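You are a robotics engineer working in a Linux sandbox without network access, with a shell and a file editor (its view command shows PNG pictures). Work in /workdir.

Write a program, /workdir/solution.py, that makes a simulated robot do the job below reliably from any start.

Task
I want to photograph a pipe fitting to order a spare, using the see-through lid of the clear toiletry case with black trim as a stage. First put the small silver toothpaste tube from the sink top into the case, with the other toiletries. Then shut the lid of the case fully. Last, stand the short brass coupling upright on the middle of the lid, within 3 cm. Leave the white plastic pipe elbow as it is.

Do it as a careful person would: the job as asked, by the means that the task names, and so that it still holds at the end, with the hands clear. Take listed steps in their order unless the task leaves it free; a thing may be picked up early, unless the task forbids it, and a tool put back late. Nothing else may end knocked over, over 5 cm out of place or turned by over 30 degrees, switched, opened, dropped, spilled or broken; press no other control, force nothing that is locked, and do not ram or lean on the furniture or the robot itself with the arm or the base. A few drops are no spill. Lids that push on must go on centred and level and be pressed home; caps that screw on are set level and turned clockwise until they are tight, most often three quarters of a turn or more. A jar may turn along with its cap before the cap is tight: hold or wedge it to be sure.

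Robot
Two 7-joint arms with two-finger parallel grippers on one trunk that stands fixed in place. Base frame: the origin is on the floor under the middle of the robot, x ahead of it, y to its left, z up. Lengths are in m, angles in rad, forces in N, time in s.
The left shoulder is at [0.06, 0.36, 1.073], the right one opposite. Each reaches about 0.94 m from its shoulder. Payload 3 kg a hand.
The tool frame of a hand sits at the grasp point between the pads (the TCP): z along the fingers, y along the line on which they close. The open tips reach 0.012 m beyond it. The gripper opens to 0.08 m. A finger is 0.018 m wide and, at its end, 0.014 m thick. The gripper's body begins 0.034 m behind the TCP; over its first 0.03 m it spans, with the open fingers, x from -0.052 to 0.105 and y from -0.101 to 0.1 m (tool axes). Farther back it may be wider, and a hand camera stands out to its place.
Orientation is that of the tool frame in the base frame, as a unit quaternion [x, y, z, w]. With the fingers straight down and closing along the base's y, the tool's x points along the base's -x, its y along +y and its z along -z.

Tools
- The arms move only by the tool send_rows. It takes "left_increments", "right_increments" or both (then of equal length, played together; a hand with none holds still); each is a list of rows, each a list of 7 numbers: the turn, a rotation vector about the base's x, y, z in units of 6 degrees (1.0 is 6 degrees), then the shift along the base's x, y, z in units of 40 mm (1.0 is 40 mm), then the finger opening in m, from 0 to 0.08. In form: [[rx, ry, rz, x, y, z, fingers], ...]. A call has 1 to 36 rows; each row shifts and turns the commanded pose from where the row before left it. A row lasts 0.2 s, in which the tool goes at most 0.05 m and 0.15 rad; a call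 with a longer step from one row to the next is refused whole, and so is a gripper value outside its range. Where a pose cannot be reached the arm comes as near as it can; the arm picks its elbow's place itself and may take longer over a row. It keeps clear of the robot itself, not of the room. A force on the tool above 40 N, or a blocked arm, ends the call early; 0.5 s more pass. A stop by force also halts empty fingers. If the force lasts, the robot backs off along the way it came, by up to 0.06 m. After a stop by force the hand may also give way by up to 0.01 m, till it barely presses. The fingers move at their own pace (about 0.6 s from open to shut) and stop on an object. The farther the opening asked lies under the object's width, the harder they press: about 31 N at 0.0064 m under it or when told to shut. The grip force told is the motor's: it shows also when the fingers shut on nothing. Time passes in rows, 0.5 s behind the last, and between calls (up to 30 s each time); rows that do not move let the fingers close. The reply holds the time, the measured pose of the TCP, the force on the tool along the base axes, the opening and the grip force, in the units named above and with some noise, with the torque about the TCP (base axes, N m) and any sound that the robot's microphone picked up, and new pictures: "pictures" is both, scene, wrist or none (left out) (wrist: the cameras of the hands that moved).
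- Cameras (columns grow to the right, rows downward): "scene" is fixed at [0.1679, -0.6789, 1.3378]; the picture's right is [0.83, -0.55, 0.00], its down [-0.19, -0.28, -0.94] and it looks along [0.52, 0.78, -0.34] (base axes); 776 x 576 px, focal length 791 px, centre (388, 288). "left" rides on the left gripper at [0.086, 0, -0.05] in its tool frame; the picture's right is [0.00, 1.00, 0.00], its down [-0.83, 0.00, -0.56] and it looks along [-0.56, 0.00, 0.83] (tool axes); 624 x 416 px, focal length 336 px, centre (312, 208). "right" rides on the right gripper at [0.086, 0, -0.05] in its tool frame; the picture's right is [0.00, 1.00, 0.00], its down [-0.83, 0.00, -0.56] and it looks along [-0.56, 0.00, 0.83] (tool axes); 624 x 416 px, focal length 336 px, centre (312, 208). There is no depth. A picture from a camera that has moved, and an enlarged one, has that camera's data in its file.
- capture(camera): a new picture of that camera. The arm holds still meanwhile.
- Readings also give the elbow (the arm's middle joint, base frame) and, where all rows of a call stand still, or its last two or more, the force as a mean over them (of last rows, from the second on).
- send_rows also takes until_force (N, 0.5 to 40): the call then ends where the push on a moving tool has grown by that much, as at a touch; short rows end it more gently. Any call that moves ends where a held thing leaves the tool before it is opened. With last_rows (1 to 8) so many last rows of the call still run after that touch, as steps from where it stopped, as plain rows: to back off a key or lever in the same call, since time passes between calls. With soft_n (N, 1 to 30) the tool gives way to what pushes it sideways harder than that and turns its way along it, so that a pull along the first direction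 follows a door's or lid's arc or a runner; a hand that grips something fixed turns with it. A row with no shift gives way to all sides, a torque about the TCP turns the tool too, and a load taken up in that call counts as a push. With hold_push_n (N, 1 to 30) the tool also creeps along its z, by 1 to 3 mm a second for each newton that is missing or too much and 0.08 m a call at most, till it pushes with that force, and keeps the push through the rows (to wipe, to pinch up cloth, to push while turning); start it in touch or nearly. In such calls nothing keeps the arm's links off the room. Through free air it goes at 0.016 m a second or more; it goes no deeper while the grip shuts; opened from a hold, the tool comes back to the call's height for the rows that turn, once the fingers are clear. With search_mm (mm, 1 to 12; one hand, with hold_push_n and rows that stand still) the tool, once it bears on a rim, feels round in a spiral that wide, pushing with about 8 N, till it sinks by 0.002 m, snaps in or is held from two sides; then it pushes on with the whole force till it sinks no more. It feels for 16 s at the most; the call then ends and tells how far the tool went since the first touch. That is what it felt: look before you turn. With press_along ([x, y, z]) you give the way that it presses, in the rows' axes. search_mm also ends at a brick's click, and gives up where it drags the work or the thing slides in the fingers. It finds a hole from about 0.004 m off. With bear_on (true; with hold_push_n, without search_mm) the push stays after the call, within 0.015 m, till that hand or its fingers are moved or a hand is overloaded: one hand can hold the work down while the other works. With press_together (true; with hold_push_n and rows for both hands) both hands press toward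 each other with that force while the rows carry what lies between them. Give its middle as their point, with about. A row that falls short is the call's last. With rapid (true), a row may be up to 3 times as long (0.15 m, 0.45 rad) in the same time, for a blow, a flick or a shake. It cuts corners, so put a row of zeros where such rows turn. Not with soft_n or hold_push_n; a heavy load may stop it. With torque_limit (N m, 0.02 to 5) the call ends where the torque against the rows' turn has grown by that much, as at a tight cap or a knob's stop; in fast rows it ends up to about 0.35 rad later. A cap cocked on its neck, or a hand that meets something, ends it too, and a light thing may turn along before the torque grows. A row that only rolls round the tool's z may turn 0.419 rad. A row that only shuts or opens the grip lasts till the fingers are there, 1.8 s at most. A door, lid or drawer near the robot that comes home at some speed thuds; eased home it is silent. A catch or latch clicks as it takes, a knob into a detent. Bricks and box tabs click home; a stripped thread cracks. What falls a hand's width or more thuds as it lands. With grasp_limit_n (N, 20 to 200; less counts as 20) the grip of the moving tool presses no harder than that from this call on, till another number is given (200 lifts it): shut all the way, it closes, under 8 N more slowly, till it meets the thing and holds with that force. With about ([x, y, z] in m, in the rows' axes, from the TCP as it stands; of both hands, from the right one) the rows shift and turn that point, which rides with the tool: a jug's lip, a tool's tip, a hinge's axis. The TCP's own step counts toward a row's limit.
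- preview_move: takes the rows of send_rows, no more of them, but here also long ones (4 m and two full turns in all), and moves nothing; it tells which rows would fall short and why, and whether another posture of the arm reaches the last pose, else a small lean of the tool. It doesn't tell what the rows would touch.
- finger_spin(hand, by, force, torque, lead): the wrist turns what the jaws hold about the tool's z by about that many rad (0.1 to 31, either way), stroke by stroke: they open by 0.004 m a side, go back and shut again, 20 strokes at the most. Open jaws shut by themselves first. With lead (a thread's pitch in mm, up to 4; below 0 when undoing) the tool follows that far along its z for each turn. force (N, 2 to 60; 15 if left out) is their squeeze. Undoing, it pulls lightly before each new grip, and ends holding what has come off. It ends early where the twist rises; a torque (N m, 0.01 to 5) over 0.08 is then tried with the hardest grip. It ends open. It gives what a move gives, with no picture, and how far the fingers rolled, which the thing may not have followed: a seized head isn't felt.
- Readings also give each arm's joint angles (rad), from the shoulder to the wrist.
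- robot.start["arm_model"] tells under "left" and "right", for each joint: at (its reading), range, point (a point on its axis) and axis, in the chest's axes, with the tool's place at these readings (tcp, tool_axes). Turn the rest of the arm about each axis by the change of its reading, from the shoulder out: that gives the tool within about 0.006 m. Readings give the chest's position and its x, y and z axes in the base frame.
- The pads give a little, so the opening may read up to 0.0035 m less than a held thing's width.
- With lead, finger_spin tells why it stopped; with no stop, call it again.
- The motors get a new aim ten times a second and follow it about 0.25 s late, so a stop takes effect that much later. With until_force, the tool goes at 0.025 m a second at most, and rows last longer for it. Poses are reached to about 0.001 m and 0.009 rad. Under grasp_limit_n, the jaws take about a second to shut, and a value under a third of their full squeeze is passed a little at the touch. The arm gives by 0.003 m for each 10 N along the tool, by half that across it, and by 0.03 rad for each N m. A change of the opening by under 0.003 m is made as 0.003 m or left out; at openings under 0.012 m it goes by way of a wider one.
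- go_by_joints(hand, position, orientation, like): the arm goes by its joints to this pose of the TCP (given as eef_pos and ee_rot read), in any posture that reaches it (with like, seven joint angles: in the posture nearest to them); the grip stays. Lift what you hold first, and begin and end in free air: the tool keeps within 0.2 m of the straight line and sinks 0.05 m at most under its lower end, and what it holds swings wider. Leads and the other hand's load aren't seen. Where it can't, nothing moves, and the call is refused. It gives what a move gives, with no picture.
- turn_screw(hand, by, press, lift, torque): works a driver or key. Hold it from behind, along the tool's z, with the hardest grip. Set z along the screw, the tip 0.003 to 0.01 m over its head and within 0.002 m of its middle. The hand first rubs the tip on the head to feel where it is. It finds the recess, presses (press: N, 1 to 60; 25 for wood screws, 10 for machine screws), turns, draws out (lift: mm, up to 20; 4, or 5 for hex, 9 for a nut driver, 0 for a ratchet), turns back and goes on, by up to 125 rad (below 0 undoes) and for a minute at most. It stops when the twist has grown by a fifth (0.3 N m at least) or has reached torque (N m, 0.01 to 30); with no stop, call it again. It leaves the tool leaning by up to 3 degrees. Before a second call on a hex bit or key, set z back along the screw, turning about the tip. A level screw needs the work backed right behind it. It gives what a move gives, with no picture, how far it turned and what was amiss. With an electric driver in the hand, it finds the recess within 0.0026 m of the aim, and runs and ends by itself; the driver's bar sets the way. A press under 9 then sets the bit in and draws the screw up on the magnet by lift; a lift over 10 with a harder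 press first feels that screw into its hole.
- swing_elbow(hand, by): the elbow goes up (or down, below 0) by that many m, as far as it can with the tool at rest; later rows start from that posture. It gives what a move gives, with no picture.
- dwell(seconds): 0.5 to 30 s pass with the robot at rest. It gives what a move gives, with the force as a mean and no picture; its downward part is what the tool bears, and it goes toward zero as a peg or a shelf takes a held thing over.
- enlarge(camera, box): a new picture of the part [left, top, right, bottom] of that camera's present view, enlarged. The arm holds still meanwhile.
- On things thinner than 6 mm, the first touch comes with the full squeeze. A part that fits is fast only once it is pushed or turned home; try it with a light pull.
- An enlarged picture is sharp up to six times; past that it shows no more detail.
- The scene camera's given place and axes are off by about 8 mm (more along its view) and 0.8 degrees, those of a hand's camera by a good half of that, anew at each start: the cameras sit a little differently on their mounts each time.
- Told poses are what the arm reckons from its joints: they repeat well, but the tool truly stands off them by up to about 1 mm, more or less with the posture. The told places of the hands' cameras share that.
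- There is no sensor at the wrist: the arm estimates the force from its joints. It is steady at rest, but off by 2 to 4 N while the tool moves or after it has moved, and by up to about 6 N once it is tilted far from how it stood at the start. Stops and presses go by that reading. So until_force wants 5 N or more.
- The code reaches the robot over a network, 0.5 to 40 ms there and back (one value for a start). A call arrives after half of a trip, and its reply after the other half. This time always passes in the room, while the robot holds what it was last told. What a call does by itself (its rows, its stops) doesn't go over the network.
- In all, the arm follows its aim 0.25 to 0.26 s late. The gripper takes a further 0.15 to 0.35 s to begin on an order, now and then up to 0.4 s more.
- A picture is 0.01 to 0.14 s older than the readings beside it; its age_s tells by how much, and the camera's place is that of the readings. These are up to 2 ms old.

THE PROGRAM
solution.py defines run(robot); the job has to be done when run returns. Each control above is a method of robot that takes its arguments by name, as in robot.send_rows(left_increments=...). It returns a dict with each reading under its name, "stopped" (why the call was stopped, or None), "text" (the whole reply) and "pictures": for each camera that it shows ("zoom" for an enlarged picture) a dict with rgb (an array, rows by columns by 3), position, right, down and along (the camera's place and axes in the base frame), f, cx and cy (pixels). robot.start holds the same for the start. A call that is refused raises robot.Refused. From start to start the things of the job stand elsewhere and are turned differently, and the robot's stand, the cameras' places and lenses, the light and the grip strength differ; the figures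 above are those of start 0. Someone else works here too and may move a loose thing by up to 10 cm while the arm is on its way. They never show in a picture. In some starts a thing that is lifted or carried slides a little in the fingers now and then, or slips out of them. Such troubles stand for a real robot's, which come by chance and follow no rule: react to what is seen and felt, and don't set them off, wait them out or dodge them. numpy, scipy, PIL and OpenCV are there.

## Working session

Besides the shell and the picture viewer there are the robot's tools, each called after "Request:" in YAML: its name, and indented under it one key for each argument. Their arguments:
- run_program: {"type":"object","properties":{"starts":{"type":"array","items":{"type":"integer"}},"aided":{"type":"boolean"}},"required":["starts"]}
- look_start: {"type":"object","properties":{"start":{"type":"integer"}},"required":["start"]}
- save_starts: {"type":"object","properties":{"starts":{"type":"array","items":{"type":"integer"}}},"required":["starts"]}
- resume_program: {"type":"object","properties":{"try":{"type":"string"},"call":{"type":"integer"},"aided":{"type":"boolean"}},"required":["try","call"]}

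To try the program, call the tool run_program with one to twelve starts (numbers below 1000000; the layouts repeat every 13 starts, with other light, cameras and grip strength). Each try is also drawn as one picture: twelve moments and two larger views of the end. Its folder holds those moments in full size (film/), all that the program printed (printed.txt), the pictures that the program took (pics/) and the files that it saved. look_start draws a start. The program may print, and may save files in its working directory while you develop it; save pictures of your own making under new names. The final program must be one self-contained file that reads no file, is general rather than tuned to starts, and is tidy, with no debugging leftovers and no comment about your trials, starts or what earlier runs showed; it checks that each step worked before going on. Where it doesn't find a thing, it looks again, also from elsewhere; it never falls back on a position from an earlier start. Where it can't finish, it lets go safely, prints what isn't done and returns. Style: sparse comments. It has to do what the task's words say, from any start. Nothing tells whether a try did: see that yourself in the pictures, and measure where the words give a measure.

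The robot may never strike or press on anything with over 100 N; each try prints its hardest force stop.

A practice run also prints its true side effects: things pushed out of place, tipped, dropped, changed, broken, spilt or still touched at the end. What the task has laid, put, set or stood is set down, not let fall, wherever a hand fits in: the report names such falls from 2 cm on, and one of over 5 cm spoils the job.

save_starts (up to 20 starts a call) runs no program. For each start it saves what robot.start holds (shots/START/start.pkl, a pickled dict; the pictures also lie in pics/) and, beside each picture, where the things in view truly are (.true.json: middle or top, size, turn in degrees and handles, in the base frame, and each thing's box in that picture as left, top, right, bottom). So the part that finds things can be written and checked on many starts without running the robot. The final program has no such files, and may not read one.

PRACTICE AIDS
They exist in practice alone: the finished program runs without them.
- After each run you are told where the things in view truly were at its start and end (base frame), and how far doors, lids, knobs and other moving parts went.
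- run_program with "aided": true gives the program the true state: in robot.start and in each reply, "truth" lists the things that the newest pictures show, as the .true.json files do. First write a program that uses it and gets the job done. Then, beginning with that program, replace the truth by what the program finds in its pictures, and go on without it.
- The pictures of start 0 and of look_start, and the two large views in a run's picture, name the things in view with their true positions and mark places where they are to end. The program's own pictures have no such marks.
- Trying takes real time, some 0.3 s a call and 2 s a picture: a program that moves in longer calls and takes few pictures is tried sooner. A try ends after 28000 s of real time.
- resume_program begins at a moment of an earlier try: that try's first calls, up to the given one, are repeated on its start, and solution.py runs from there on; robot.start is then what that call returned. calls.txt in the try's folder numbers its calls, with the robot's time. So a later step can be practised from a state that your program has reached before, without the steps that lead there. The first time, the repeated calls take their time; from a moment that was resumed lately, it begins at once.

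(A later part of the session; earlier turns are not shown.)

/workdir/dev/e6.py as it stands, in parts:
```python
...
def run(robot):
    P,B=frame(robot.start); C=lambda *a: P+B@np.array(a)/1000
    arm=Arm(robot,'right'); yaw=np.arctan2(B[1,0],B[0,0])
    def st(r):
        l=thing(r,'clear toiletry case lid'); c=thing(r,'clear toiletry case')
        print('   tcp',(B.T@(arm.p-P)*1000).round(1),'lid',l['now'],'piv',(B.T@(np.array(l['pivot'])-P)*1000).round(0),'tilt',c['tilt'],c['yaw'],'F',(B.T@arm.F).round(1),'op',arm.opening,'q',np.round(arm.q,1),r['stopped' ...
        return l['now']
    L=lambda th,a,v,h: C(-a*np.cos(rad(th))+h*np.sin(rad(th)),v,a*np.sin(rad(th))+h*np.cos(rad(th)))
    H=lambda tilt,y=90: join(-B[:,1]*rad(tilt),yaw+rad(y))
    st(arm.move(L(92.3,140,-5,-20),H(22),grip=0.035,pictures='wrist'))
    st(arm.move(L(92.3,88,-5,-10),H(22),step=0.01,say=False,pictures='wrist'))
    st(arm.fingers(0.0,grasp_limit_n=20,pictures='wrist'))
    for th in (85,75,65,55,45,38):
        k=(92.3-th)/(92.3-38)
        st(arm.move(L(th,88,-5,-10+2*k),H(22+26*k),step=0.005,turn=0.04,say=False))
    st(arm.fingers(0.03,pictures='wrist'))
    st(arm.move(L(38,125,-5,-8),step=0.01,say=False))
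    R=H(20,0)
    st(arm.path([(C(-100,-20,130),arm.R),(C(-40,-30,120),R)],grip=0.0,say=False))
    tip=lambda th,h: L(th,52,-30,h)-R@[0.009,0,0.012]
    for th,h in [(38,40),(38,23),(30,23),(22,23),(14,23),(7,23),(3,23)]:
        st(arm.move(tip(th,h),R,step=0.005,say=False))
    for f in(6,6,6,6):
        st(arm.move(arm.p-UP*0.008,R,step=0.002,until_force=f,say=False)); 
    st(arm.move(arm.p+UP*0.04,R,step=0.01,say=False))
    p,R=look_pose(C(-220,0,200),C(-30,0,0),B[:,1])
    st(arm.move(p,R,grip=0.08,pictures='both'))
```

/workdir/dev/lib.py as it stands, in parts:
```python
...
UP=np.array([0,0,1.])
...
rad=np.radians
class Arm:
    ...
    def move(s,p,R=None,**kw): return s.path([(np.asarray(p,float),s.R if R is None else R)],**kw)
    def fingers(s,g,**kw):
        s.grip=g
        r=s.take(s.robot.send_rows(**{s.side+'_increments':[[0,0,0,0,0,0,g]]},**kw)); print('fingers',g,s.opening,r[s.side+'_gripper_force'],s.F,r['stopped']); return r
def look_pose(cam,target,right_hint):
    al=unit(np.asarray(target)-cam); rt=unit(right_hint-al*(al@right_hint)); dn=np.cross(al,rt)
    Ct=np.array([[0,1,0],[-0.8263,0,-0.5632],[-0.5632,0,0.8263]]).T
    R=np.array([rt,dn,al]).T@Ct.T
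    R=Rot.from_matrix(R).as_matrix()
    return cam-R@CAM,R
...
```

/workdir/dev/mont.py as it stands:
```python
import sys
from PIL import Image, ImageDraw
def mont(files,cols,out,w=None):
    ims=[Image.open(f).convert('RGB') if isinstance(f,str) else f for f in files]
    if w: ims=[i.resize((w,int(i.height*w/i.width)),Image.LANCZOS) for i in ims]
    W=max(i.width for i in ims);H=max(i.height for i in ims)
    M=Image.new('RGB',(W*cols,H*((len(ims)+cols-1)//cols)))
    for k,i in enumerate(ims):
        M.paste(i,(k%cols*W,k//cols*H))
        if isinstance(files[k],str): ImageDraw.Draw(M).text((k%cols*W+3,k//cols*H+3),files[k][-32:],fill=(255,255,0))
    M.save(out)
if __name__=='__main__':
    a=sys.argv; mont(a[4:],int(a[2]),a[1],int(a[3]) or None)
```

Request:
run_program:
  starts: [8]
  aided: true

```text
start 8: the program ran to its end; ended at 38 s after 25 calls; force stops 0; side effects: none; picture: runs/008_start8/film.png
truly, at the start (base frame, m): travel toothpaste middle [0.639, 0.042, 0.855], turned -60.0 degrees; clear toiletry case middle [0.765, 0.052, 0.907], turned -77.0 degrees; clear toiletry case lid middle [0.804, 0.084, 0.993], turned to 92.3 degrees (shut 0.0, open 95.0); brass coupling middle [0.506, 0.076, 0.861], turned 158.0 degrees; small hairbrush middle [0.737, 0.057, 0.9], turned -78.0 degrees; sink cold tap middle [0.832, 0.247, 0.927], turned to 0.0 degrees (shut 0.0, open 80.0); travel spray middle [0.738, 0.066, 0.876], turned -73.0 degrees; toothbrush case middle [0.768, 0.077, 0.889], turned -72.0 degrees; sink hot tap middle [0.832, 0.365, 0.927], turned to 0.0 degrees (shut 0.0, open 80.0); pop-up rod middle [0.858, 0.306, 0.926], slid to -0.0 (shut 0.0, open 0.03); soap dispenser pump middle [0.806, 0.512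, 1.002], slid to -0.0 (shut 0.0, open 0.014)
truly, at the end (base frame, m): travel toothpaste middle [0.639, 0.042, 0.855], turned -60.0 degrees; clear toiletry case middle [0.733, 0.05, 0.904], turned -83.0 degrees; clear toiletry case lid middle [0.712, 0.073, 0.973], turned to 20.5 degrees (shut 0.0, open 95.0); brass coupling middle [0.506, 0.076, 0.861], turned 158.0 degrees; small hairbrush middle [0.703, 0.06, 0.89], turned -83.0 degrees; toothbrush case middle [0.735, 0.076, 0.886], turned -83.0 degrees; travel spray middle [0.712, 0.066, 0.865], turned -83.0 degrees; sink cold tap middle [0.832, 0.247, 0.927], turned to 0.0 degrees (shut 0.0, open 80.0); bathroom window middle [0.956, -0.133, 1.246], slid to 0.0 (shut 0.0, open 0.46); pop-up rod middle [0.858, 0.306, 0.926], slid to -0.0 (shut 0.0, open 0.03); sink hot tap middle [0.832, 0.365, 0.927], turned to 0.0 degrees (shut 0.0, open 80.0); artificial cactus middle [0.476, -0.196, 0.872], turned -94.0 degrees; soap dispenser pump middle [0.806, 0.512, 1.002], slid to -0.0 (shut 0.0, open 0.014)
truly, parts that move: clear toiletry case lid turns from 0 (shut) to 95 (open) degrees: 92.3 at the start, 20.5 to 92.3 on the way, 20.5 at the end; sink cold tap turns from 0 (shut) to 80 (open) degrees: 0 at the start, 0 to 0 on the way, 0 at the end; sink hot tap turns from 0 (shut) to 80 (open) degrees: 0 at the start, 0 to 0 on the way, 0 at the end; pop-up rod slides from 0 (shut) to 30 (open) mm: -0 at the start, -0 to -0 on the way, -0 at the end; soap dispenser pump slides from 0 (shut) to 14 (open) mm: -0 at the start, -0 to -0 on the way, -0 at the end; bathroom window slides from 0 (shut) to 460 (open) mm: 0 at the start, 0 to 0 on the way, 0 at the end; pop-up stopper slides from 0 (shut) to 12 (open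) mm: 0 at the start, 0 to 0 on the way, 0 at the end
p 0.0 q [ 0.6  0.7 -0.1  1.3 -0.1  0.8  0.4] None []
   tcp [-46.3 -29.4  41.2] lid 24.2 piv [-46.   6.   4.] tilt 17 -83.0 F [2.2 1.6 5.8] op 0.0 q [ 0.6  0.7 -0.1  1.3 -0.1  0.8  0.4] None []
   tcp [-46.1 -29.3  41.3] lid 24.2 piv [-46.   6.   4.] tilt 17 -83.0 F [2.1 1.6 1.1] op 0.0 q [ 0.6  0.7 -0.1  1.3 -0.1  0.8  0.4] stopped in row 5 (right hand): the force on the tool changed by as much as was asked; the commanded pose now lies on the row's line, as far along as the tool got ["stopped in row 5 (right hand): the force on the tool changed by as much as was asked; the commanded pose now lies on the row's line, as far along as the tool got"]
   tcp [-45.7 -29.5  41.3] lid 24.2 piv [-46.   6.   4.] tilt 17 -83.0 F [2.6 1.7 0.2] op 0.0 q [ 0.6  0.7 -0.1  1.3 -0.1  0.8  0.4] stopped in row 5 (right hand): the force on the tool changed by as much as was asked; the commanded pose now lies on the row's line, as far along as the tool got ["stopped in row 5 (right hand): the force on the tool changed by as much as was asked; the commanded pose now lies on the row's line, as far along as the tool got"]
   tcp [-45.7 -29.6  41.2] lid 23.1 piv [-46.   6.   4.] tilt 17 -83.0 F [2.2 0.7 0. ] op 0.0 q [ 0.6  0.7 -0.1  1.3 -0.1  0.8  0.4] stopped in row 5 (right hand): the force on the tool changed by as much as was asked; the commanded pose now lies on the row's line, as far along as the tool got ["stopped in row 5 (right hand): the force on the tool changed by as much as was asked; the commanded pose now lies on the row's line, as far along as the tool got"]
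   tcp [-46.  -30.2  41.2] lid 20.5 piv [-46.   6.   4.] tilt 17 -83.0 F [1.4 0.4 0.9] op 0.0 q [ 0.6  0.7 -0.1  1.3 -0.1  0.8  0.4] stopped in row 5 (right hand): the force on the tool changed by as much as was asked; the commanded pose now lies on the row's line, as far along as the tool got ["stopped in row 5 (right hand): the force on the tool changed by as much as was asked; the commanded pose now lies on the row's line, as far along as the tool got"]
   tcp [-46.7 -29.1  79.9] lid 20.5 piv [-46.   6.   4.] tilt 17 -83.0 F [ 0.7  0.2 -0.2] op 0.0 q [ 0.6  0.7 -0.1  1.2 -0.1  0.9  0.4] None []
t 37.7 p [0.6704 0.0503 1.1214] err [ 0.0003 -0.0006 -0.0001] rerr 0.008 F [ 1.5  0.8 -1.1] open 0.0798 stop None q [0.628, 0.499, -0.031, 1.281, -0.047, 1.206, 0.396]
   tcp [-126.9   -0.7  164.4] lid 20.5 piv [-46.   6.   4.] tilt 17 -83.0 F [ 1.6  0.4 -1.1] op 0.0798 q [ 0.6  0.5 -0.   1.3 -0.   1.2  0.4] None []
```

```bash
cd /workdir; cat runs/008*/printed.txt | cut -c1-220; python3 dev/mont.py /tmp/a.png 3 0 $(ls runs/008*/pics/*_right.png | tail -5) $(ls runs/008*/pics/*_scene.png | tail -1)
```

```text
t 4.1 p [0.7814 0.0716 1.0969] err [ 0.0003  0.0007 -0.0008] rerr 0.004 F [ 1.7 -0.1 -0.5] open 0.0352 stop None q [0.452, 0.876, 0.237, 0.803, -0.344, 1.124, -1.127]
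   tcp [-13.9  -4.4 139.9] lid 92.3 piv [0. 0. 0.] tilt 0 -77.0 F [ 1.6 -0.5 -0.5] op 0.0352 q [ 0.5  0.9  0.2  0.8 -0.3  1.1 -1.1] None []
   tcp [-6.1 -5.3 88.8] lid 92.3 piv [0. 0. 0.] tilt 0 -77.0 F [0.6 0.4 0.8] op 0.0352 q [ 0.4  0.9  0.2  0.8 -0.4  1.  -1.1] None []
fingers 0.0 0.0176 22.0 [0.9 0.4 0.9] None
   tcp [-6.  -5.4 88.3] lid 91.8 piv [0. 0. 0.] tilt 0 -77.0 F [1.  0.2 0.9] op 0.0176 q [ 0.4  0.9  0.2  0.9 -0.4  1.  -1.1] None []
   tcp [-17.5  -4.4  88.6] lid 88.1 piv [-4.  1.  1.] tilt 2 -77.0 F [3.  1.1 1.3] op 0.0175 q [ 0.4  0.8  0.2  1.1 -0.4  0.9 -1. ] None []
   tcp [-32.2  -5.7  81.9] lid 73.7 piv [-1.  0.  0.] tilt 0 -77.0 F [ 3.9 -0.8  1.2] op 0.0168 q [ 0.4  0.7  0.2  1.3 -0.4  0.7 -1. ] None []
   tcp [-45.5  -4.5  74.9] lid 63.6 piv [-1.  1.  0.] tilt 0 -77.0 F [ 3.   0.4 -0.4] op 0.0162 q [ 0.5  0.6  0.1  1.4 -0.5  0.5 -0.9] None []
   tcp [-57.5  -4.8  67.8] lid 54.7 piv [-1.  0.  0.] tilt 0 -77.0 F [3.8 1.4 0.8] op 0.0158 q [ 0.5  0.6  0.   1.6 -0.6  0.4 -0.7] None []
   tcp [-67.4  -5.1  57.3] lid 44.8 piv [-1.  0.  0.] tilt 0 -77.0 F [ 3.8 -0.8  3.2] op 0.0155 q [ 0.6  0.6 -0.1  1.6 -0.8  0.2 -0.5] None []
   tcp [-74.4  -5.   49. ] lid 37.7 piv [-2.  0.  0.] tilt 0 -77.0 F [3.9 1.  4.6] op 0.0156 q [ 0.7  0.6 -0.2  1.7 -0.9  0.2 -0.4] None []
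fingers 0.03 0.0298 0.1 [2.8 1.3 1.1] None
   tcp [-74.5  -4.9  48.8] lid 37.6 piv [-2.  0.  0.] tilt 0 -77.0 F [3.  0.6 1.1] op 0.0298 q [ 0.7  0.6 -0.2  1.7 -0.9  0.2 -0.3] None []
   tcp [-103.3   -5.1   67.7] lid 37.6 piv [-2.  0.  0.] tilt 0 -77.0 F [ 2.3  2.1 -1. ] op 0.0298 q [ 0.7  0.5 -0.2  1.8 -1.   0.2 -0.3] None []
   tcp [-40.1 -29.1 121.1] lid 37.6 piv [-2.  0.  0.] tilt 0 -77.0 F [1.2 1.1 1.1] op 0.0 q [ 0.6  0.7 -0.1  1.1 -0.1  1.   0.4] None []
   tcp [-12.3 -29.7  77.8] lid 37.6 piv [-2.  0.  0.] tilt 0 -77.0 F [1.5 0.6 0.1] op 0.0 q [ 0.6  0.8 -0.1  1.  -0.1  1.   0.3] None []
   tcp [-22.6 -29.8  65.3] lid 37.6 piv [-2.  0.  0.] tilt 0 -77.0 F [ 2.5  1.  -0.5] op 0.0 q [ 0.6  0.8 -0.1  1.1 -0.1  0.9  0.3] None []
   tcp [-28.9 -30.4  60.7] lid 36.8 piv [-6.  1.  2.] tilt 3 -77.0 F [ 2.4 -0.1 -0.1] op 0.0 q [ 0.6  0.8 -0.1  1.2 -0.1  0.9  0.3] None []
   tcp [-35.3 -29.3  54.5] lid 31.4 piv [-24.   6.   7.] tilt 13 -78.0 F [ 2.1 -0.5 -1. ] op 0.0 q [ 0.6  0.8 -0.1  1.2 -0.1  0.9  0.4] None []
   tcp [-40.7 -29.9  49.4] lid 31.1 piv [-43.   5.   8.] tilt 22 -82.0 F [ 1.9  0.6 -0.6] op 0.0 q [ 0.6  0.7 -0.1  1.3 -0.1  0.8  0.4] None []
   tcp [-44.5 -30.8  45.5] lid 26.6 piv [-43.   5.   8.] tilt 22 -82.0 F [3.2 0.9 2.1] op 0.0 q [ 0.6  0.7 -0.1  1.3 -0.1  0.8  0.4] None []
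   tcp [-46.3 -29.4  41.2] lid 24.2 piv [-46.   6.   4.] tilt 17 -83.0 F [2.2 1.6 5.8] op 0.0 q [ 0.6  0.7 -0.1  1.3 -0.1  0.8  0.4] None []
   tcp [-46.1 -29.3  41.3] lid 24.2 piv [-46.   6.   4.] tilt 17 -83.0 F [2.1 1.6 1.1] op 0.0 q [ 0.6  0.7 -0.1  1.3 -0.1  0.8  0.4] stopped in row 5 (right hand): the force on the tool changed by as much as was asked; t
   tcp [-45.7 -29.5  41.3] lid 24.2 piv [-46.   6.   4.] tilt 17 -83.0 F [2.6 1.7 0.2] op 0.0 q [ 0.6  0.7 -0.1  1.3 -0.1  0.8  0.4] stopped in row 5 (right hand): the force on the tool changed by as much as was asked; t
   tcp [-45.7 -29.6  41.2] lid 23.1 piv [-46.   6.   4.] tilt 17 -83.0 F [2.2 0.7 0. ] op 0.0 q [ 0.6  0.7 -0.1  1.3 -0.1  0.8  0.4] stopped in row 5 (right hand): the force on the tool changed by as much as was asked; t
   tcp [-46.  -30.2  41.2] lid 20.5 piv [-46.   6.   4.] tilt 17 -83.0 F [1.4 0.4 0.9] op 0.0 q [ 0.6  0.7 -0.1  1.3 -0.1  0.8  0.4] stopped in row 5 (right hand): the force on the tool changed by as much as was asked; t
   tcp [-46.7 -29.1  79.9] lid 20.5 piv [-46.   6.   4.] tilt 17 -83.0 F [ 0.7  0.2 -0.2] op 0.0 q [ 0.6  0.7 -0.1  1.2 -0.1  0.9  0.4] None []
t 37.7 p [0.6704 0.0503 1.1214] err [ 0.0003 -0.0006 -0.0001] rerr 0.008 F [ 1.5  0.8 -1.1] open 0.0798 stop None q [0.628, 0.499, -0.031, 1.281, -0.047, 1.206, 0.396]
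   tcp [-126.9   -0.7  164.4] lid 20.5 piv [-46.   6.   4.] tilt 17 -83.0 F [ 1.6  0.4 -1.1] op 0.0798 q [ 0.6  0.5 -0.   1.3 -0.   1.2  0.4] None []
```

View /tmp/a.png

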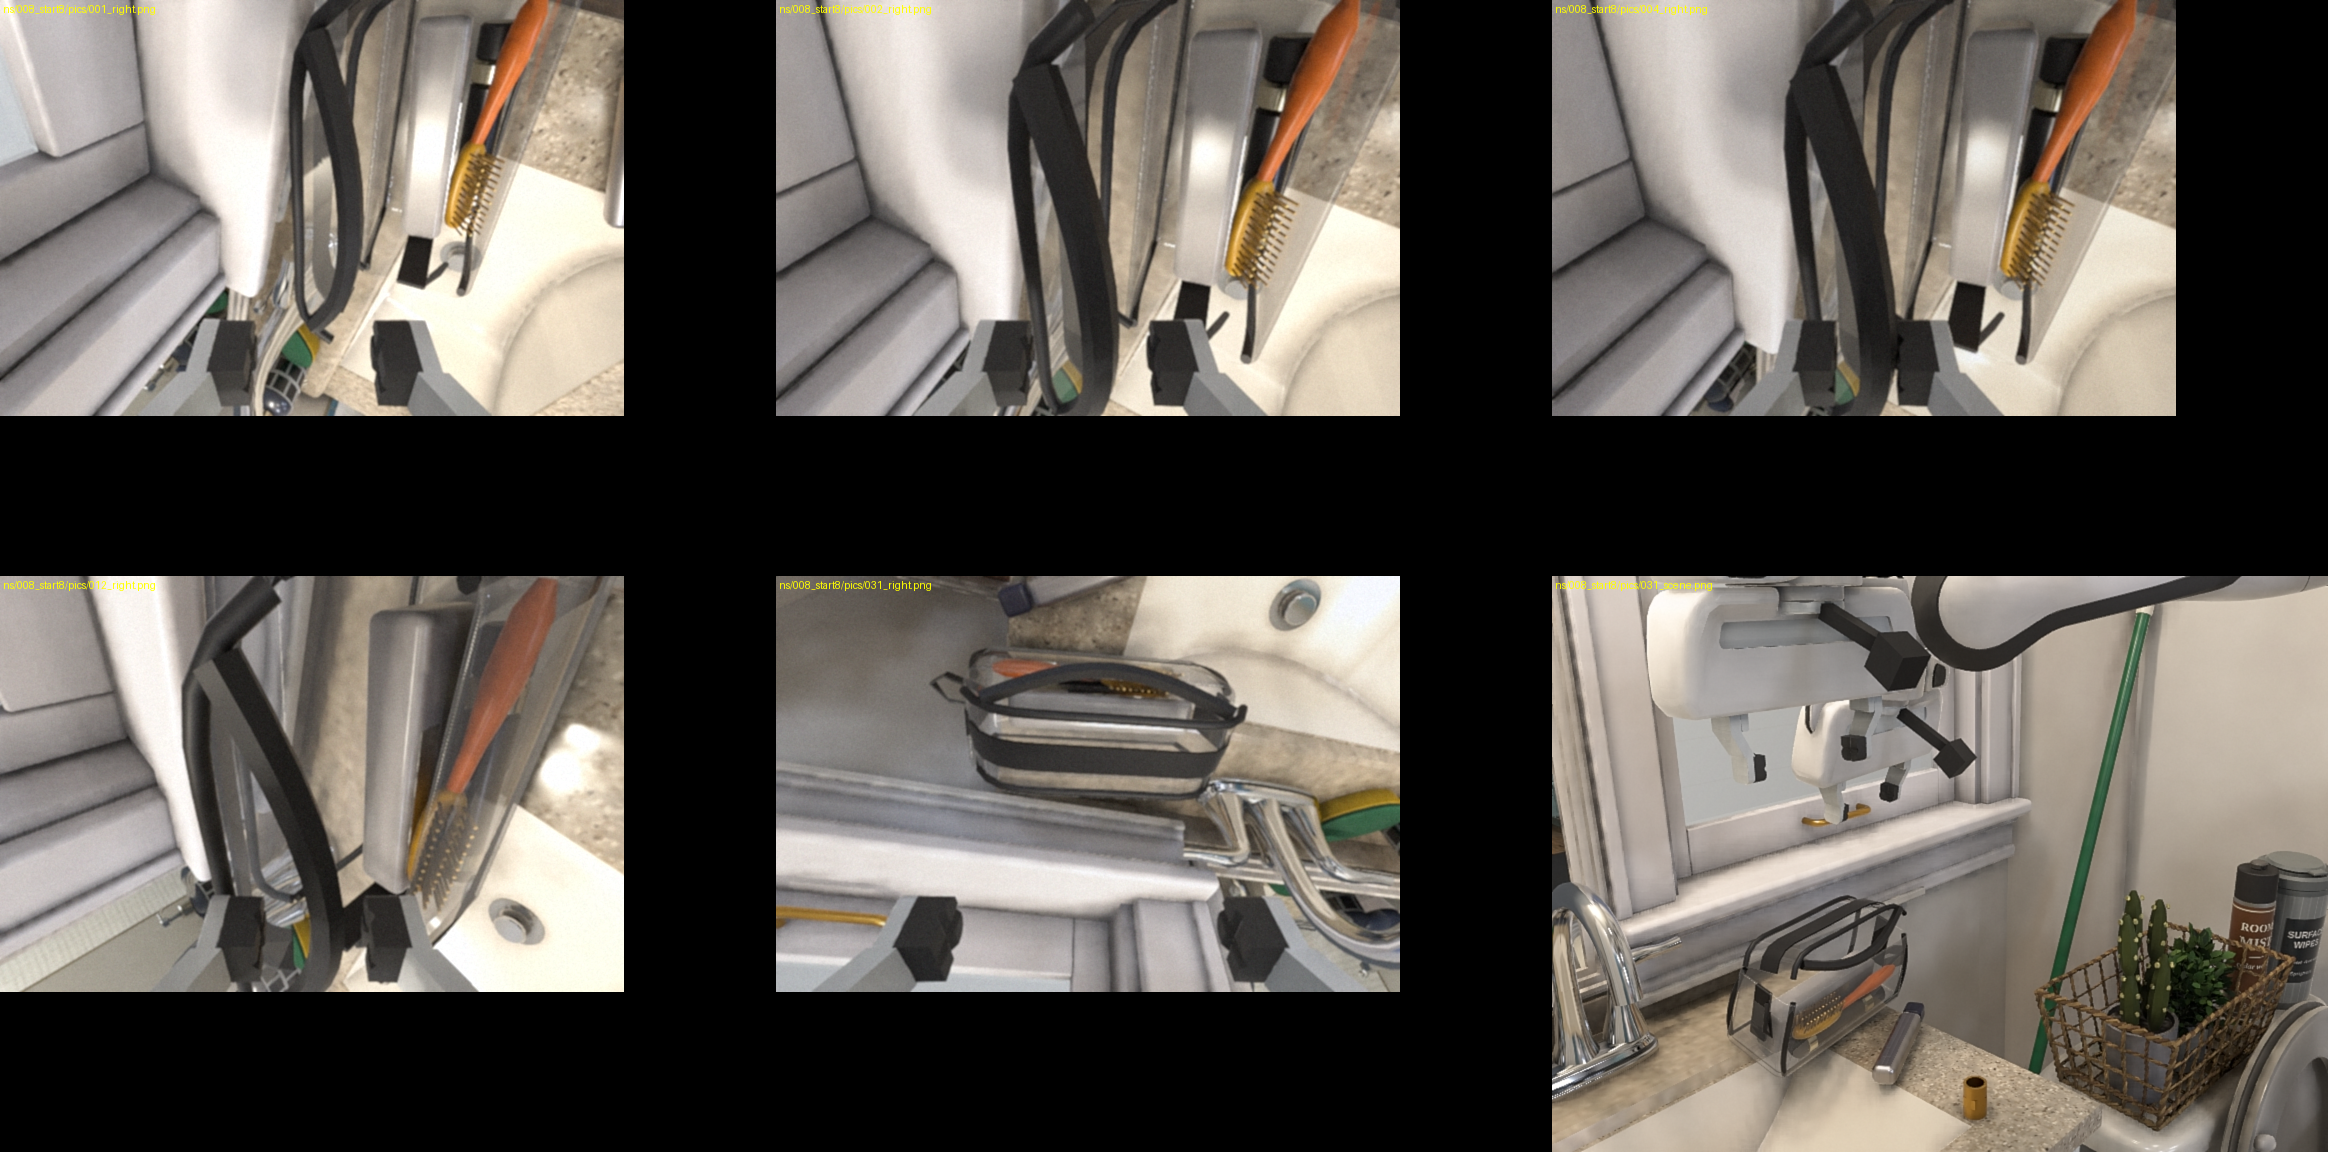

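```bash
cd /workdir; python3 - <<'E'
s=open('dev/e6.py').read()
i=s.index("    for th in (85")
s=s[:i]+'''    st(arm.move(L(92.3,86.5,-5,-10),H(22),step=0.005,say=False))
    for th in (88,82,75,65,55,45,38):
        k=(92.3-th)/(92.3-38)
        st(arm.move(L(th,86.5+1.5*k,-5,-10+2*k),H(22+26*k),step=0.005,turn=0.04,say=False))
    st(arm.fingers(0.03))
    st(arm.move(L(38,112,-5,-8),step=0.01,say=False))
    R=H(25)
    ty=B@np.array([np.cos(rad(25)),0,np.sin(rad(25))])
    tip=lambda th,gap: L(th,82,-5,-8)-R[:,2]*(0.020+gap/1000)-ty*0.004
    st(arm.move(tip(38,15),R,grip=0.0,say=False,pictures='wrist'))
    for th in (38,32,26,20,14,8,4,2,0,-1,-2):
        st(arm.move(tip(th,0),R,step=0.005,say=False))
    st(arm.move(tip(0,45),R,step=0.015,say=False,pictures='both'))
    R=H(15)
    top=C(-33,-25,23)-R@[0,0,0.012]+UP*0.004
    st(arm.move(top+UP*0.015,R,say=False))
    for f in(6,6,6):
        st(arm.move(top-UP*0.012,R,step=0.002,until_force=f,say=False)); 
    st(arm.move(arm.p+UP*0.04,R,step=0.01,say=False))
    p,R=look_pose(C(-220,0,200),C(-30,0,0),B[:,1])
    st(arm.move(p,R,grip=0.08,pictures='both'))
'''
s=s.replace("r['stopped'],[x for","[x[:90] for").replace(",'q',np.round(arm.q,1)","")
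open('dev/e6.py','w').write(s)
E
cat dev/lib.py dev/e6.py > solution.py
```

```text
(no output)
```

Request:
run_program:
  starts: [8]
  aided: true

```text
start 8: the program ran to its end; ended at 41 s after 32 calls; force stops 0; side effects: none; picture: runs/009_start8/film.png
truly, at the start (base frame, m): travel toothpaste middle [0.639, 0.042, 0.855], turned -60.0 degrees; clear toiletry case middle [0.765, 0.052, 0.907], turned -77.0 degrees; clear toiletry case lid middle [0.804, 0.084, 0.993], turned to 92.3 degrees (shut 0.0, open 95.0); brass coupling middle [0.506, 0.076, 0.861], turned 158.0 degrees; small hairbrush middle [0.737, 0.057, 0.9], turned -78.0 degrees; sink cold tap middle [0.832, 0.247, 0.927], turned to 0.0 degrees (shut 0.0, open 80.0); travel spray middle [0.738, 0.066, 0.876], turned -73.0 degrees; toothbrush case middle [0.768, 0.077, 0.889], turned -72.0 degrees; sink hot tap middle [0.832, 0.365, 0.927], turned to 0.0 degrees (shut 0.0, open 80.0); pop-up rod middle [0.858, 0.306, 0.926], slid to -0.0 (shut 0.0, open 0.03); soap dispenser pump middle [0.806, 0.512, 1.002], slid to -0.0 (shut 0.0, open 0.014)
truly, at the end (base frame, m): travel toothpaste middle [0.639, 0.042, 0.855], turned -60.0 degrees; clear toiletry case middle [0.775, 0.056, 0.907], turned -77.0 degrees; clear toiletry case lid middle [0.768, 0.078, 0.967], turned to -0.0 degrees (shut 0.0, open 95.0); brass coupling middle [0.506, 0.076, 0.861], turned 158.0 degrees; travel spray middle [0.746, 0.069, 0.876], turned -75.0 degrees; small hairbrush middle [0.768, 0.075, 0.878], turned -76.0 degrees; toothbrush case middle [0.792, 0.086, 0.889], turned -77.0 degrees; sink cold tap middle [0.832, 0.247, 0.927], turned to 0.0 degrees (shut 0.0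, open 80.0); bathroom window middle [0.956, -0.133, 1.246], slid to 0.0 (shut 0.0, open 0.46); pop-up rod middle [0.858, 0.306, 0.926], slid to -0.0 (shut 0.0, open 0.03); sink hot tap middle [0.832, 0.365, 0.927], turned to 0.0 degrees (shut 0.0, open 80.0); artificial cactus middle [0.476, -0.196, 0.872], turned -94.0 degrees; soap dispenser pump middle [0.806, 0.512, 1.002], slid to -0.0 (shut 0.0, open 0.014)
truly, parts that move: clear toiletry case lid turns from 0 (shut) to 95 (open) degrees: 92.3 at the start, -0 to 92.5 on the way, -0 at the end; sink cold tap turns from 0 (shut) to 80 (open) degrees: 0 at the start, 0 to 0 on the way, 0 at the end; sink hot tap turns from 0 (shut) to 80 (open) degrees: 0 at the start, 0 to 0 on the way, 0 at the end; pop-up rod slides from 0 (shut) to 30 (open) mm: -0 at the start, -0 to -0 on the way, -0 at the end; soap dispenser pump slides from 0 (shut) to 14 (open) mm: -0 at the start, -0 to -0 on the way, -0 at the end; bathroom window slides from 0 (shut) to 460 (open) mm: 0 at the start, 0 to 0 on the way, 0 at the end; pop-up stopper slides from 0 (shut) to 12 (open) mm: 0 at the start, 0 to 0 on the way, 0 at the end
.7  6.9] op 0.0156 []
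fingers 0.03 0.0296 0.0 [ 3.9 -0.7  0.7] None
   tcp [-75.2  -4.6  49.3] lid 35.2 piv [3. 1. 0.] tilt 0 -77.0 F [ 3.6 -1.5  0.7] op 0.0296 []
   tcp [-91.8  -6.9  58.8] lid 35.2 piv [3. 1. 0.] tilt 0 -77.0 F [ 3.3  0.6 -1.2] op 0.0296 []
   tcp [-88.   -3.6  74.5] lid 35.2 piv [3. 1. 0.] tilt 0 -77.0 F [ 1.8 -0.8  0.1] op 0.0 []
   tcp [-81.7  -5.6  60.2] lid 35.2 piv [3. 1. 0.] tilt 0 -77.0 F [2.1 0.4 1.4] op 0.0 []
   tcp [-85.7  -5.2  54. ] lid 33.4 piv [4. 1. 0.] tilt 0 -77.0 F [2.2 0.1 1.2] op 0.0 []
   tcp [-90.1  -4.8  44.9] lid 26.6 piv [4. 1. 0.] tilt 0 -77.0 F [2.  1.2 1. ] op 0.0 []
   tcp [-91.8  -5.4  37.2] lid 21.0 piv [6. 1. 0.] tilt 0 -77.0 F [1.9 1.  0.4] op 0.0 []
   tcp [-93.3  -4.6  28.1] lid 14.7 piv [7. 1. 0.] tilt 0 -77.0 F [1.5 1.7 0. ] op 0.0 []
   tcp [-94.1  -5.   19.9] lid 10.5 piv [9. 2. 0.] tilt 0 -77.0 F [ 1.7  0.7 -0.3] op 0.0 []
   tcp [-94.5  -4.9  14.1] lid 7.1 piv [10.  2.  0.] tilt 0 -77.0 F [ 0.7  0.7 -0.1] op 0.0 []
   tcp [-94.8  -4.8  11.6] lid 2.6 piv [10.  2.  0.] tilt 0 -77.0 F [ 0.9  0.9 -0.4] op 0.0 []
   tcp [-93.6  -4.7  10.6] lid 2.3 piv [10.  2.  0.] tilt 0 -77.0 F [-0.4  1.2  2.3] op 0.0 []
   tcp [-94.1  -4.9   9.7] lid 1.9 piv [10.  2.  0.] tilt 0 -77.0 F [-0.6  1.5  6.6] op 0.0 []
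   tcp [-93.3  -4.8   6.9] lid -0.0 piv [10.  2.  0.] tilt 0 -77.0 F [-0.9  0.4 10. ] op 0.0 ['heard: click']
   tcp [-113.6   -5.7   42.7] lid -0.0 piv [11.  2.  0.] tilt 0 -77.0 F [ 2.5 -0.1 -0.2] op 0.0 []
   tcp [-35.6 -24.6  54.5] lid -0.0 piv [11.  2.  0.] tilt 0 -77.0 F [ 0.3  0.1 -1.4] op 0.0 []
   tcp [-35.9 -24.9  36.4] lid -0.0 piv [11.  2.  0.] tilt 0 -77.0 F [0.6 0.5 1.8] op 0.0 ['stopped in row 12 (right hand): the force on the tool changed by as much as was asked; the']
   tcp [-36.  -24.9  36.3] lid -0.0 piv [11.  2.  0.] tilt 0 -77.0 F [1.2 0.2 1.1] op 0.0 ['stopped in row 4 (right hand): the force on the tool changed by as much as was asked; the ']
   tcp [-36.1 -24.8  36.3] lid -0.0 piv [11.  2.  0.] tilt 0 -77.0 F [1.  0.6 1.1] op 0.0 ['stopped in row 4 (right hand): the force on the tool changed by as much as was asked; the ']
   tcp [-36.1 -24.9  75.1] lid -0.0 piv [11.  2.  0.] tilt 0 -77.0 F [ 1.6  0.9 -1. ] op 0.0 []
t 41.2 p [0.6707 0.0503 1.1218] err [ 0.0006 -0.0006  0.0003] rerr 0.007 F [ 1.5  0.4 -0.4] open 0.0798 stop None q [0.572, 0.499, 0.044, 1.279, -0.084, 1.21, 0.412]
   tcp [-126.6   -0.7  164.8] lid -0.0 piv [11.  2.  0.] tilt 0 -77.0 F [ 1.6  0.1 -0.4] op 0.0798 []
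```

```bash
cd /workdir; head -22 runs/009*/printed.txt | cut -c1-200
```

```text
t 4.1 p [0.7814 0.0716 1.0969] err [ 0.0003  0.0007 -0.0008] rerr 0.004 F [ 1.7 -0.1 -0.5] open 0.0352 stop None q [0.452, 0.876, 0.237, 0.803, -0.344, 1.124, -1.127]
   tcp [-13.9  -4.4 139.9] lid 92.3 piv [0. 0. 0.] tilt 0 -77.0 F [ 1.6 -0.5 -0.5] op 0.0352 []
   tcp [-6.1 -5.3 88.8] lid 92.3 piv [0. 0. 0.] tilt 0 -77.0 F [0.6 0.4 0.8] op 0.0352 []
fingers 0.0 0.0176 21.9 [1.4 0.2 1.2] None
   tcp [-6.  -5.4 89.3] lid 92.5 piv [0. 0. 0.] tilt 0 -77.0 F [ 1.4 -0.1  1.2] op 0.0176 []
   tcp [-6.4 -5.5 89. ] lid 91.6 piv [0. 0. 0.] tilt 0 -77.0 F [ 1.9 -1.7  5.1] op 0.0176 []
   tcp [-13.   -5.5  88.5] lid 87.3 piv [0. 0. 0.] tilt 0 -77.0 F [ 3.1 -0.8  7.6] op 0.0174 []
   tcp [-21.6  -5.2  87.1] lid 81.6 piv [0. 0. 0.] tilt 0 -77.0 F [ 4.1 -2.8 11.4] op 0.0172 []
   tcp [-32.6  -5.   83.7] lid 68.1 piv [ 5. -0.  0.] tilt 3 -77.0 F [ 0.7 -2.7 11.6] op 0.0167 []
   tcp [-44.2  -4.3  69.9] lid 41.2 piv [19.  1.  0.] tilt 10 -77.0 F [2.4 0.2 6.1] op 0.0154 []
   tcp [-57.5  -4.2  64. ] lid 40.9 piv [11.  2.  1.] tilt 5 -77.0 F [2.4 0.3 4.3] op 0.0154 []
   tcp [-67.9  -4.7  57. ] lid 39.3 piv [6. 1. 0.] tilt 2 -77.0 F [1.  1.2 3.9] op 0.0154 []
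   tcp [-74.9  -4.6  49.4] lid 35.0 piv [4. 1. 0.] tilt 0 -77.0 F [ 2.3 -0.7  6.9] op 0.0156 []
fingers 0.03 0.0296 0.0 [ 3.9 -0.7  0.7] None
   tcp [-75.2  -4.6  49.3] lid 35.2 piv [3. 1. 0.] tilt 0 -77.0 F [ 3.6 -1.5  0.7] op 0.0296 []
   tcp [-91.8  -6.9  58.8] lid 35.2 piv [3. 1. 0.] tilt 0 -77.0 F [ 3.3  0.6 -1.2] op 0.0296 []
   tcp [-88.   -3.6  74.5] lid 35.2 piv [3. 1. 0.] tilt 0 -77.0 F [ 1.8 -0.8  0.1] op 0.0 []
   tcp [-81.7  -5.6  60.2] lid 35.2 piv [3. 1. 0.] tilt 0 -77.0 F [2.1 0.4 1.4] op 0.0 []
   tcp [-85.7  -5.2  54. ] lid 33.4 piv [4. 1. 0.] tilt 0 -77.0 F [2.2 0.1 1.2] op 0.0 []
   tcp [-90.1  -4.8  44.9] lid 26.6 piv [4. 1. 0.] tilt 0 -77.0 F [2.  1.2 1. ] op 0.0 []
   tcp [-91.8  -5.4  37.2] lid 21.0 piv [6. 1. 0.] tilt 0 -77.0 F [1.9 1.  0.4] op 0.0 []
   tcp [-93.3  -4.6  28.1] lid 14.7 piv [7. 1. 0.] tilt 0 -77.0 F [1.5 1.7 0. ] op 0.0 []
```

```bash
cd /workdir; ls; ls dev runs shots; cat dev/lib.py
```

```text
dev
pics
runs
shots
solution.py
start0
dev:
ba.py
e1.py
e2.py
e3.py
e4.py
e5.py
e6.py
geo.py
lib.py
model0.py
mont.py
opt1.py
tl.py

runs:
002_start0
003_start0
004_start0
005_start7
006_start7
007_start7
008_start8
009_start8

shots:
0
1
10
11
12
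2
3
4
5
6
7
8
9
import numpy as np, pickle, time
from scipy.spatial.transform import Rotation as Rot
UP=np.array([0,0,1.])
DOWN=np.diag([-1.,1,-1])
CAM=np.array([0.086,0,-0.05])
def rz(a): return Rot.from_rotvec([0,0,a]).as_matrix()
def rax(ax,a): return Rot.from_rotvec(np.asarray(ax,float)/np.linalg.norm(ax)*a).as_matrix()
def unit(v): v=np.asarray(v,float); return v/np.linalg.norm(v)
rad=np.radians
class Arm:
    def __init__(s,robot,side):
        s.robot=robot; s.side=side; s.take(robot.start); s.grip=s.opening
    def take(s,r):
        s.r=r
        s.p=np.array(r[s.side+'_eef_pos']); s.R=Rot.from_quat(r[s.side+'_ee_rot']).as_matrix()
        s.opening=r[s.side+'_opening']; s.F=np.array(r[s.side+'_contact_force']); s.q=r[s.side+'_joint angles']
        return r
    def rows(s,way,grip,step,turn):
        rows=[];p,R=s.p,s.R
        for p2,R2 in way:
            d=np.asarray(p2)-p; w=Rot.from_matrix(R2@R.T).as_rotvec()
            n=max(1,int(np.ceil(max(np.linalg.norm(d)/step,np.linalg.norm(w)/turn))))
            rows+=[[*(w/n/rad(6)),*(d/n/0.04),grip]]*n
            p,R=np.asarray(p2),R2
        return [[float(x) for x in r] for r in rows]
    def path(s,way,grip=None,step=0.035,turn=0.12,say=True,**kw):
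        if grip is not None: s.grip=grip
        rows=s.rows(way,s.grip,step,turn)
        for i in range(0,len(rows),36):
            r=s.take(s.robot.send_rows(**{s.side+'_increments':rows[i:i+36]},**kw))
            if r['stopped']: break
        if say: print('t %.1f'%r['clock'],'p',s.p.round(4),'err',(s.p-way[-1][0]).round(4),'rerr %.3f'%Rot.from_matrix(s.R@way[-1][1].T).magnitude(),'F',s.F,'open',s.opening,'stop',r['stopped'],'q',s.q)
        return r
    def move(s,p,R=None,**kw): return s.path([(np.asarray(p,float),s.R if R is None else R)],**kw)
    def fingers(s,g,**kw):
        s.grip=g
        r=s.take(s.robot.send_rows(**{s.side+'_increments':[[0,0,0,0,0,0,g]]},**kw)); print('fingers',g,s.opening,r[s.side+'_gripper_force'],s.F,r['stopped']); return r
def look_pose(cam,target,right_hint):
    al=unit(np.asarray(target)-cam); rt=unit(right_hint-al*(al@right_hint)); dn=np.cross(al,rt)
    Ct=np.array([[0,1,0],[-0.8263,0,-0.5632],[-0.5632,0,0.8263]]).T
    R=np.array([rt,dn,al]).T@Ct.T
    R=Rot.from_matrix(R).as_matrix()
    return cam-R@CAM,R
def thing(r,name):
    for t in r.get('truth',[]):
        if t['name']==name: return t
def split(R):
    z=R[:,2]; ax=np.cross(-UP,z); n=np.linalg.norm(ax)
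    tilt=ax/n*np.arctan2(n,-z[2]) if n>1e-9 else np.zeros(3)
    Y=Rot.from_rotvec(-tilt).as_matrix()@R@DOWN
    return tilt,(np.arctan2(Y[1,0],Y[0,0])+rad(120))%(2*np.pi)-rad(120)
def join(tilt,yaw): return Rot.from_rotvec(tilt).as_matrix()@rz(yaw)@DOWN
def rows2(s,way,grip,step,turn):
    rows=[];p,R=s.p,s.R
    for p2,R2 in way:
        (t0,y0),(t1,y1)=split(R),split(R2); d=np.asarray(p2)-p
        n=max(1,int(np.ceil(max(np.linalg.norm(d)/step,np.hypot(np.linalg.norm(t1-t0),y1-y0)/turn))))
        for k in range(1,n+1):
            Rk=join(t0+(t1-t0)*k/n,y0+(y1-y0)*k/n)
            rows.append([*(Rot.from_matrix(Rk@R.T).as_rotvec()/rad(6)),*(d/n/0.04),grip]); R=Rk
        p=np.asarray(p2)
    return [[float(x) for x in r] for r in rows]
Arm.rows=rows2
```

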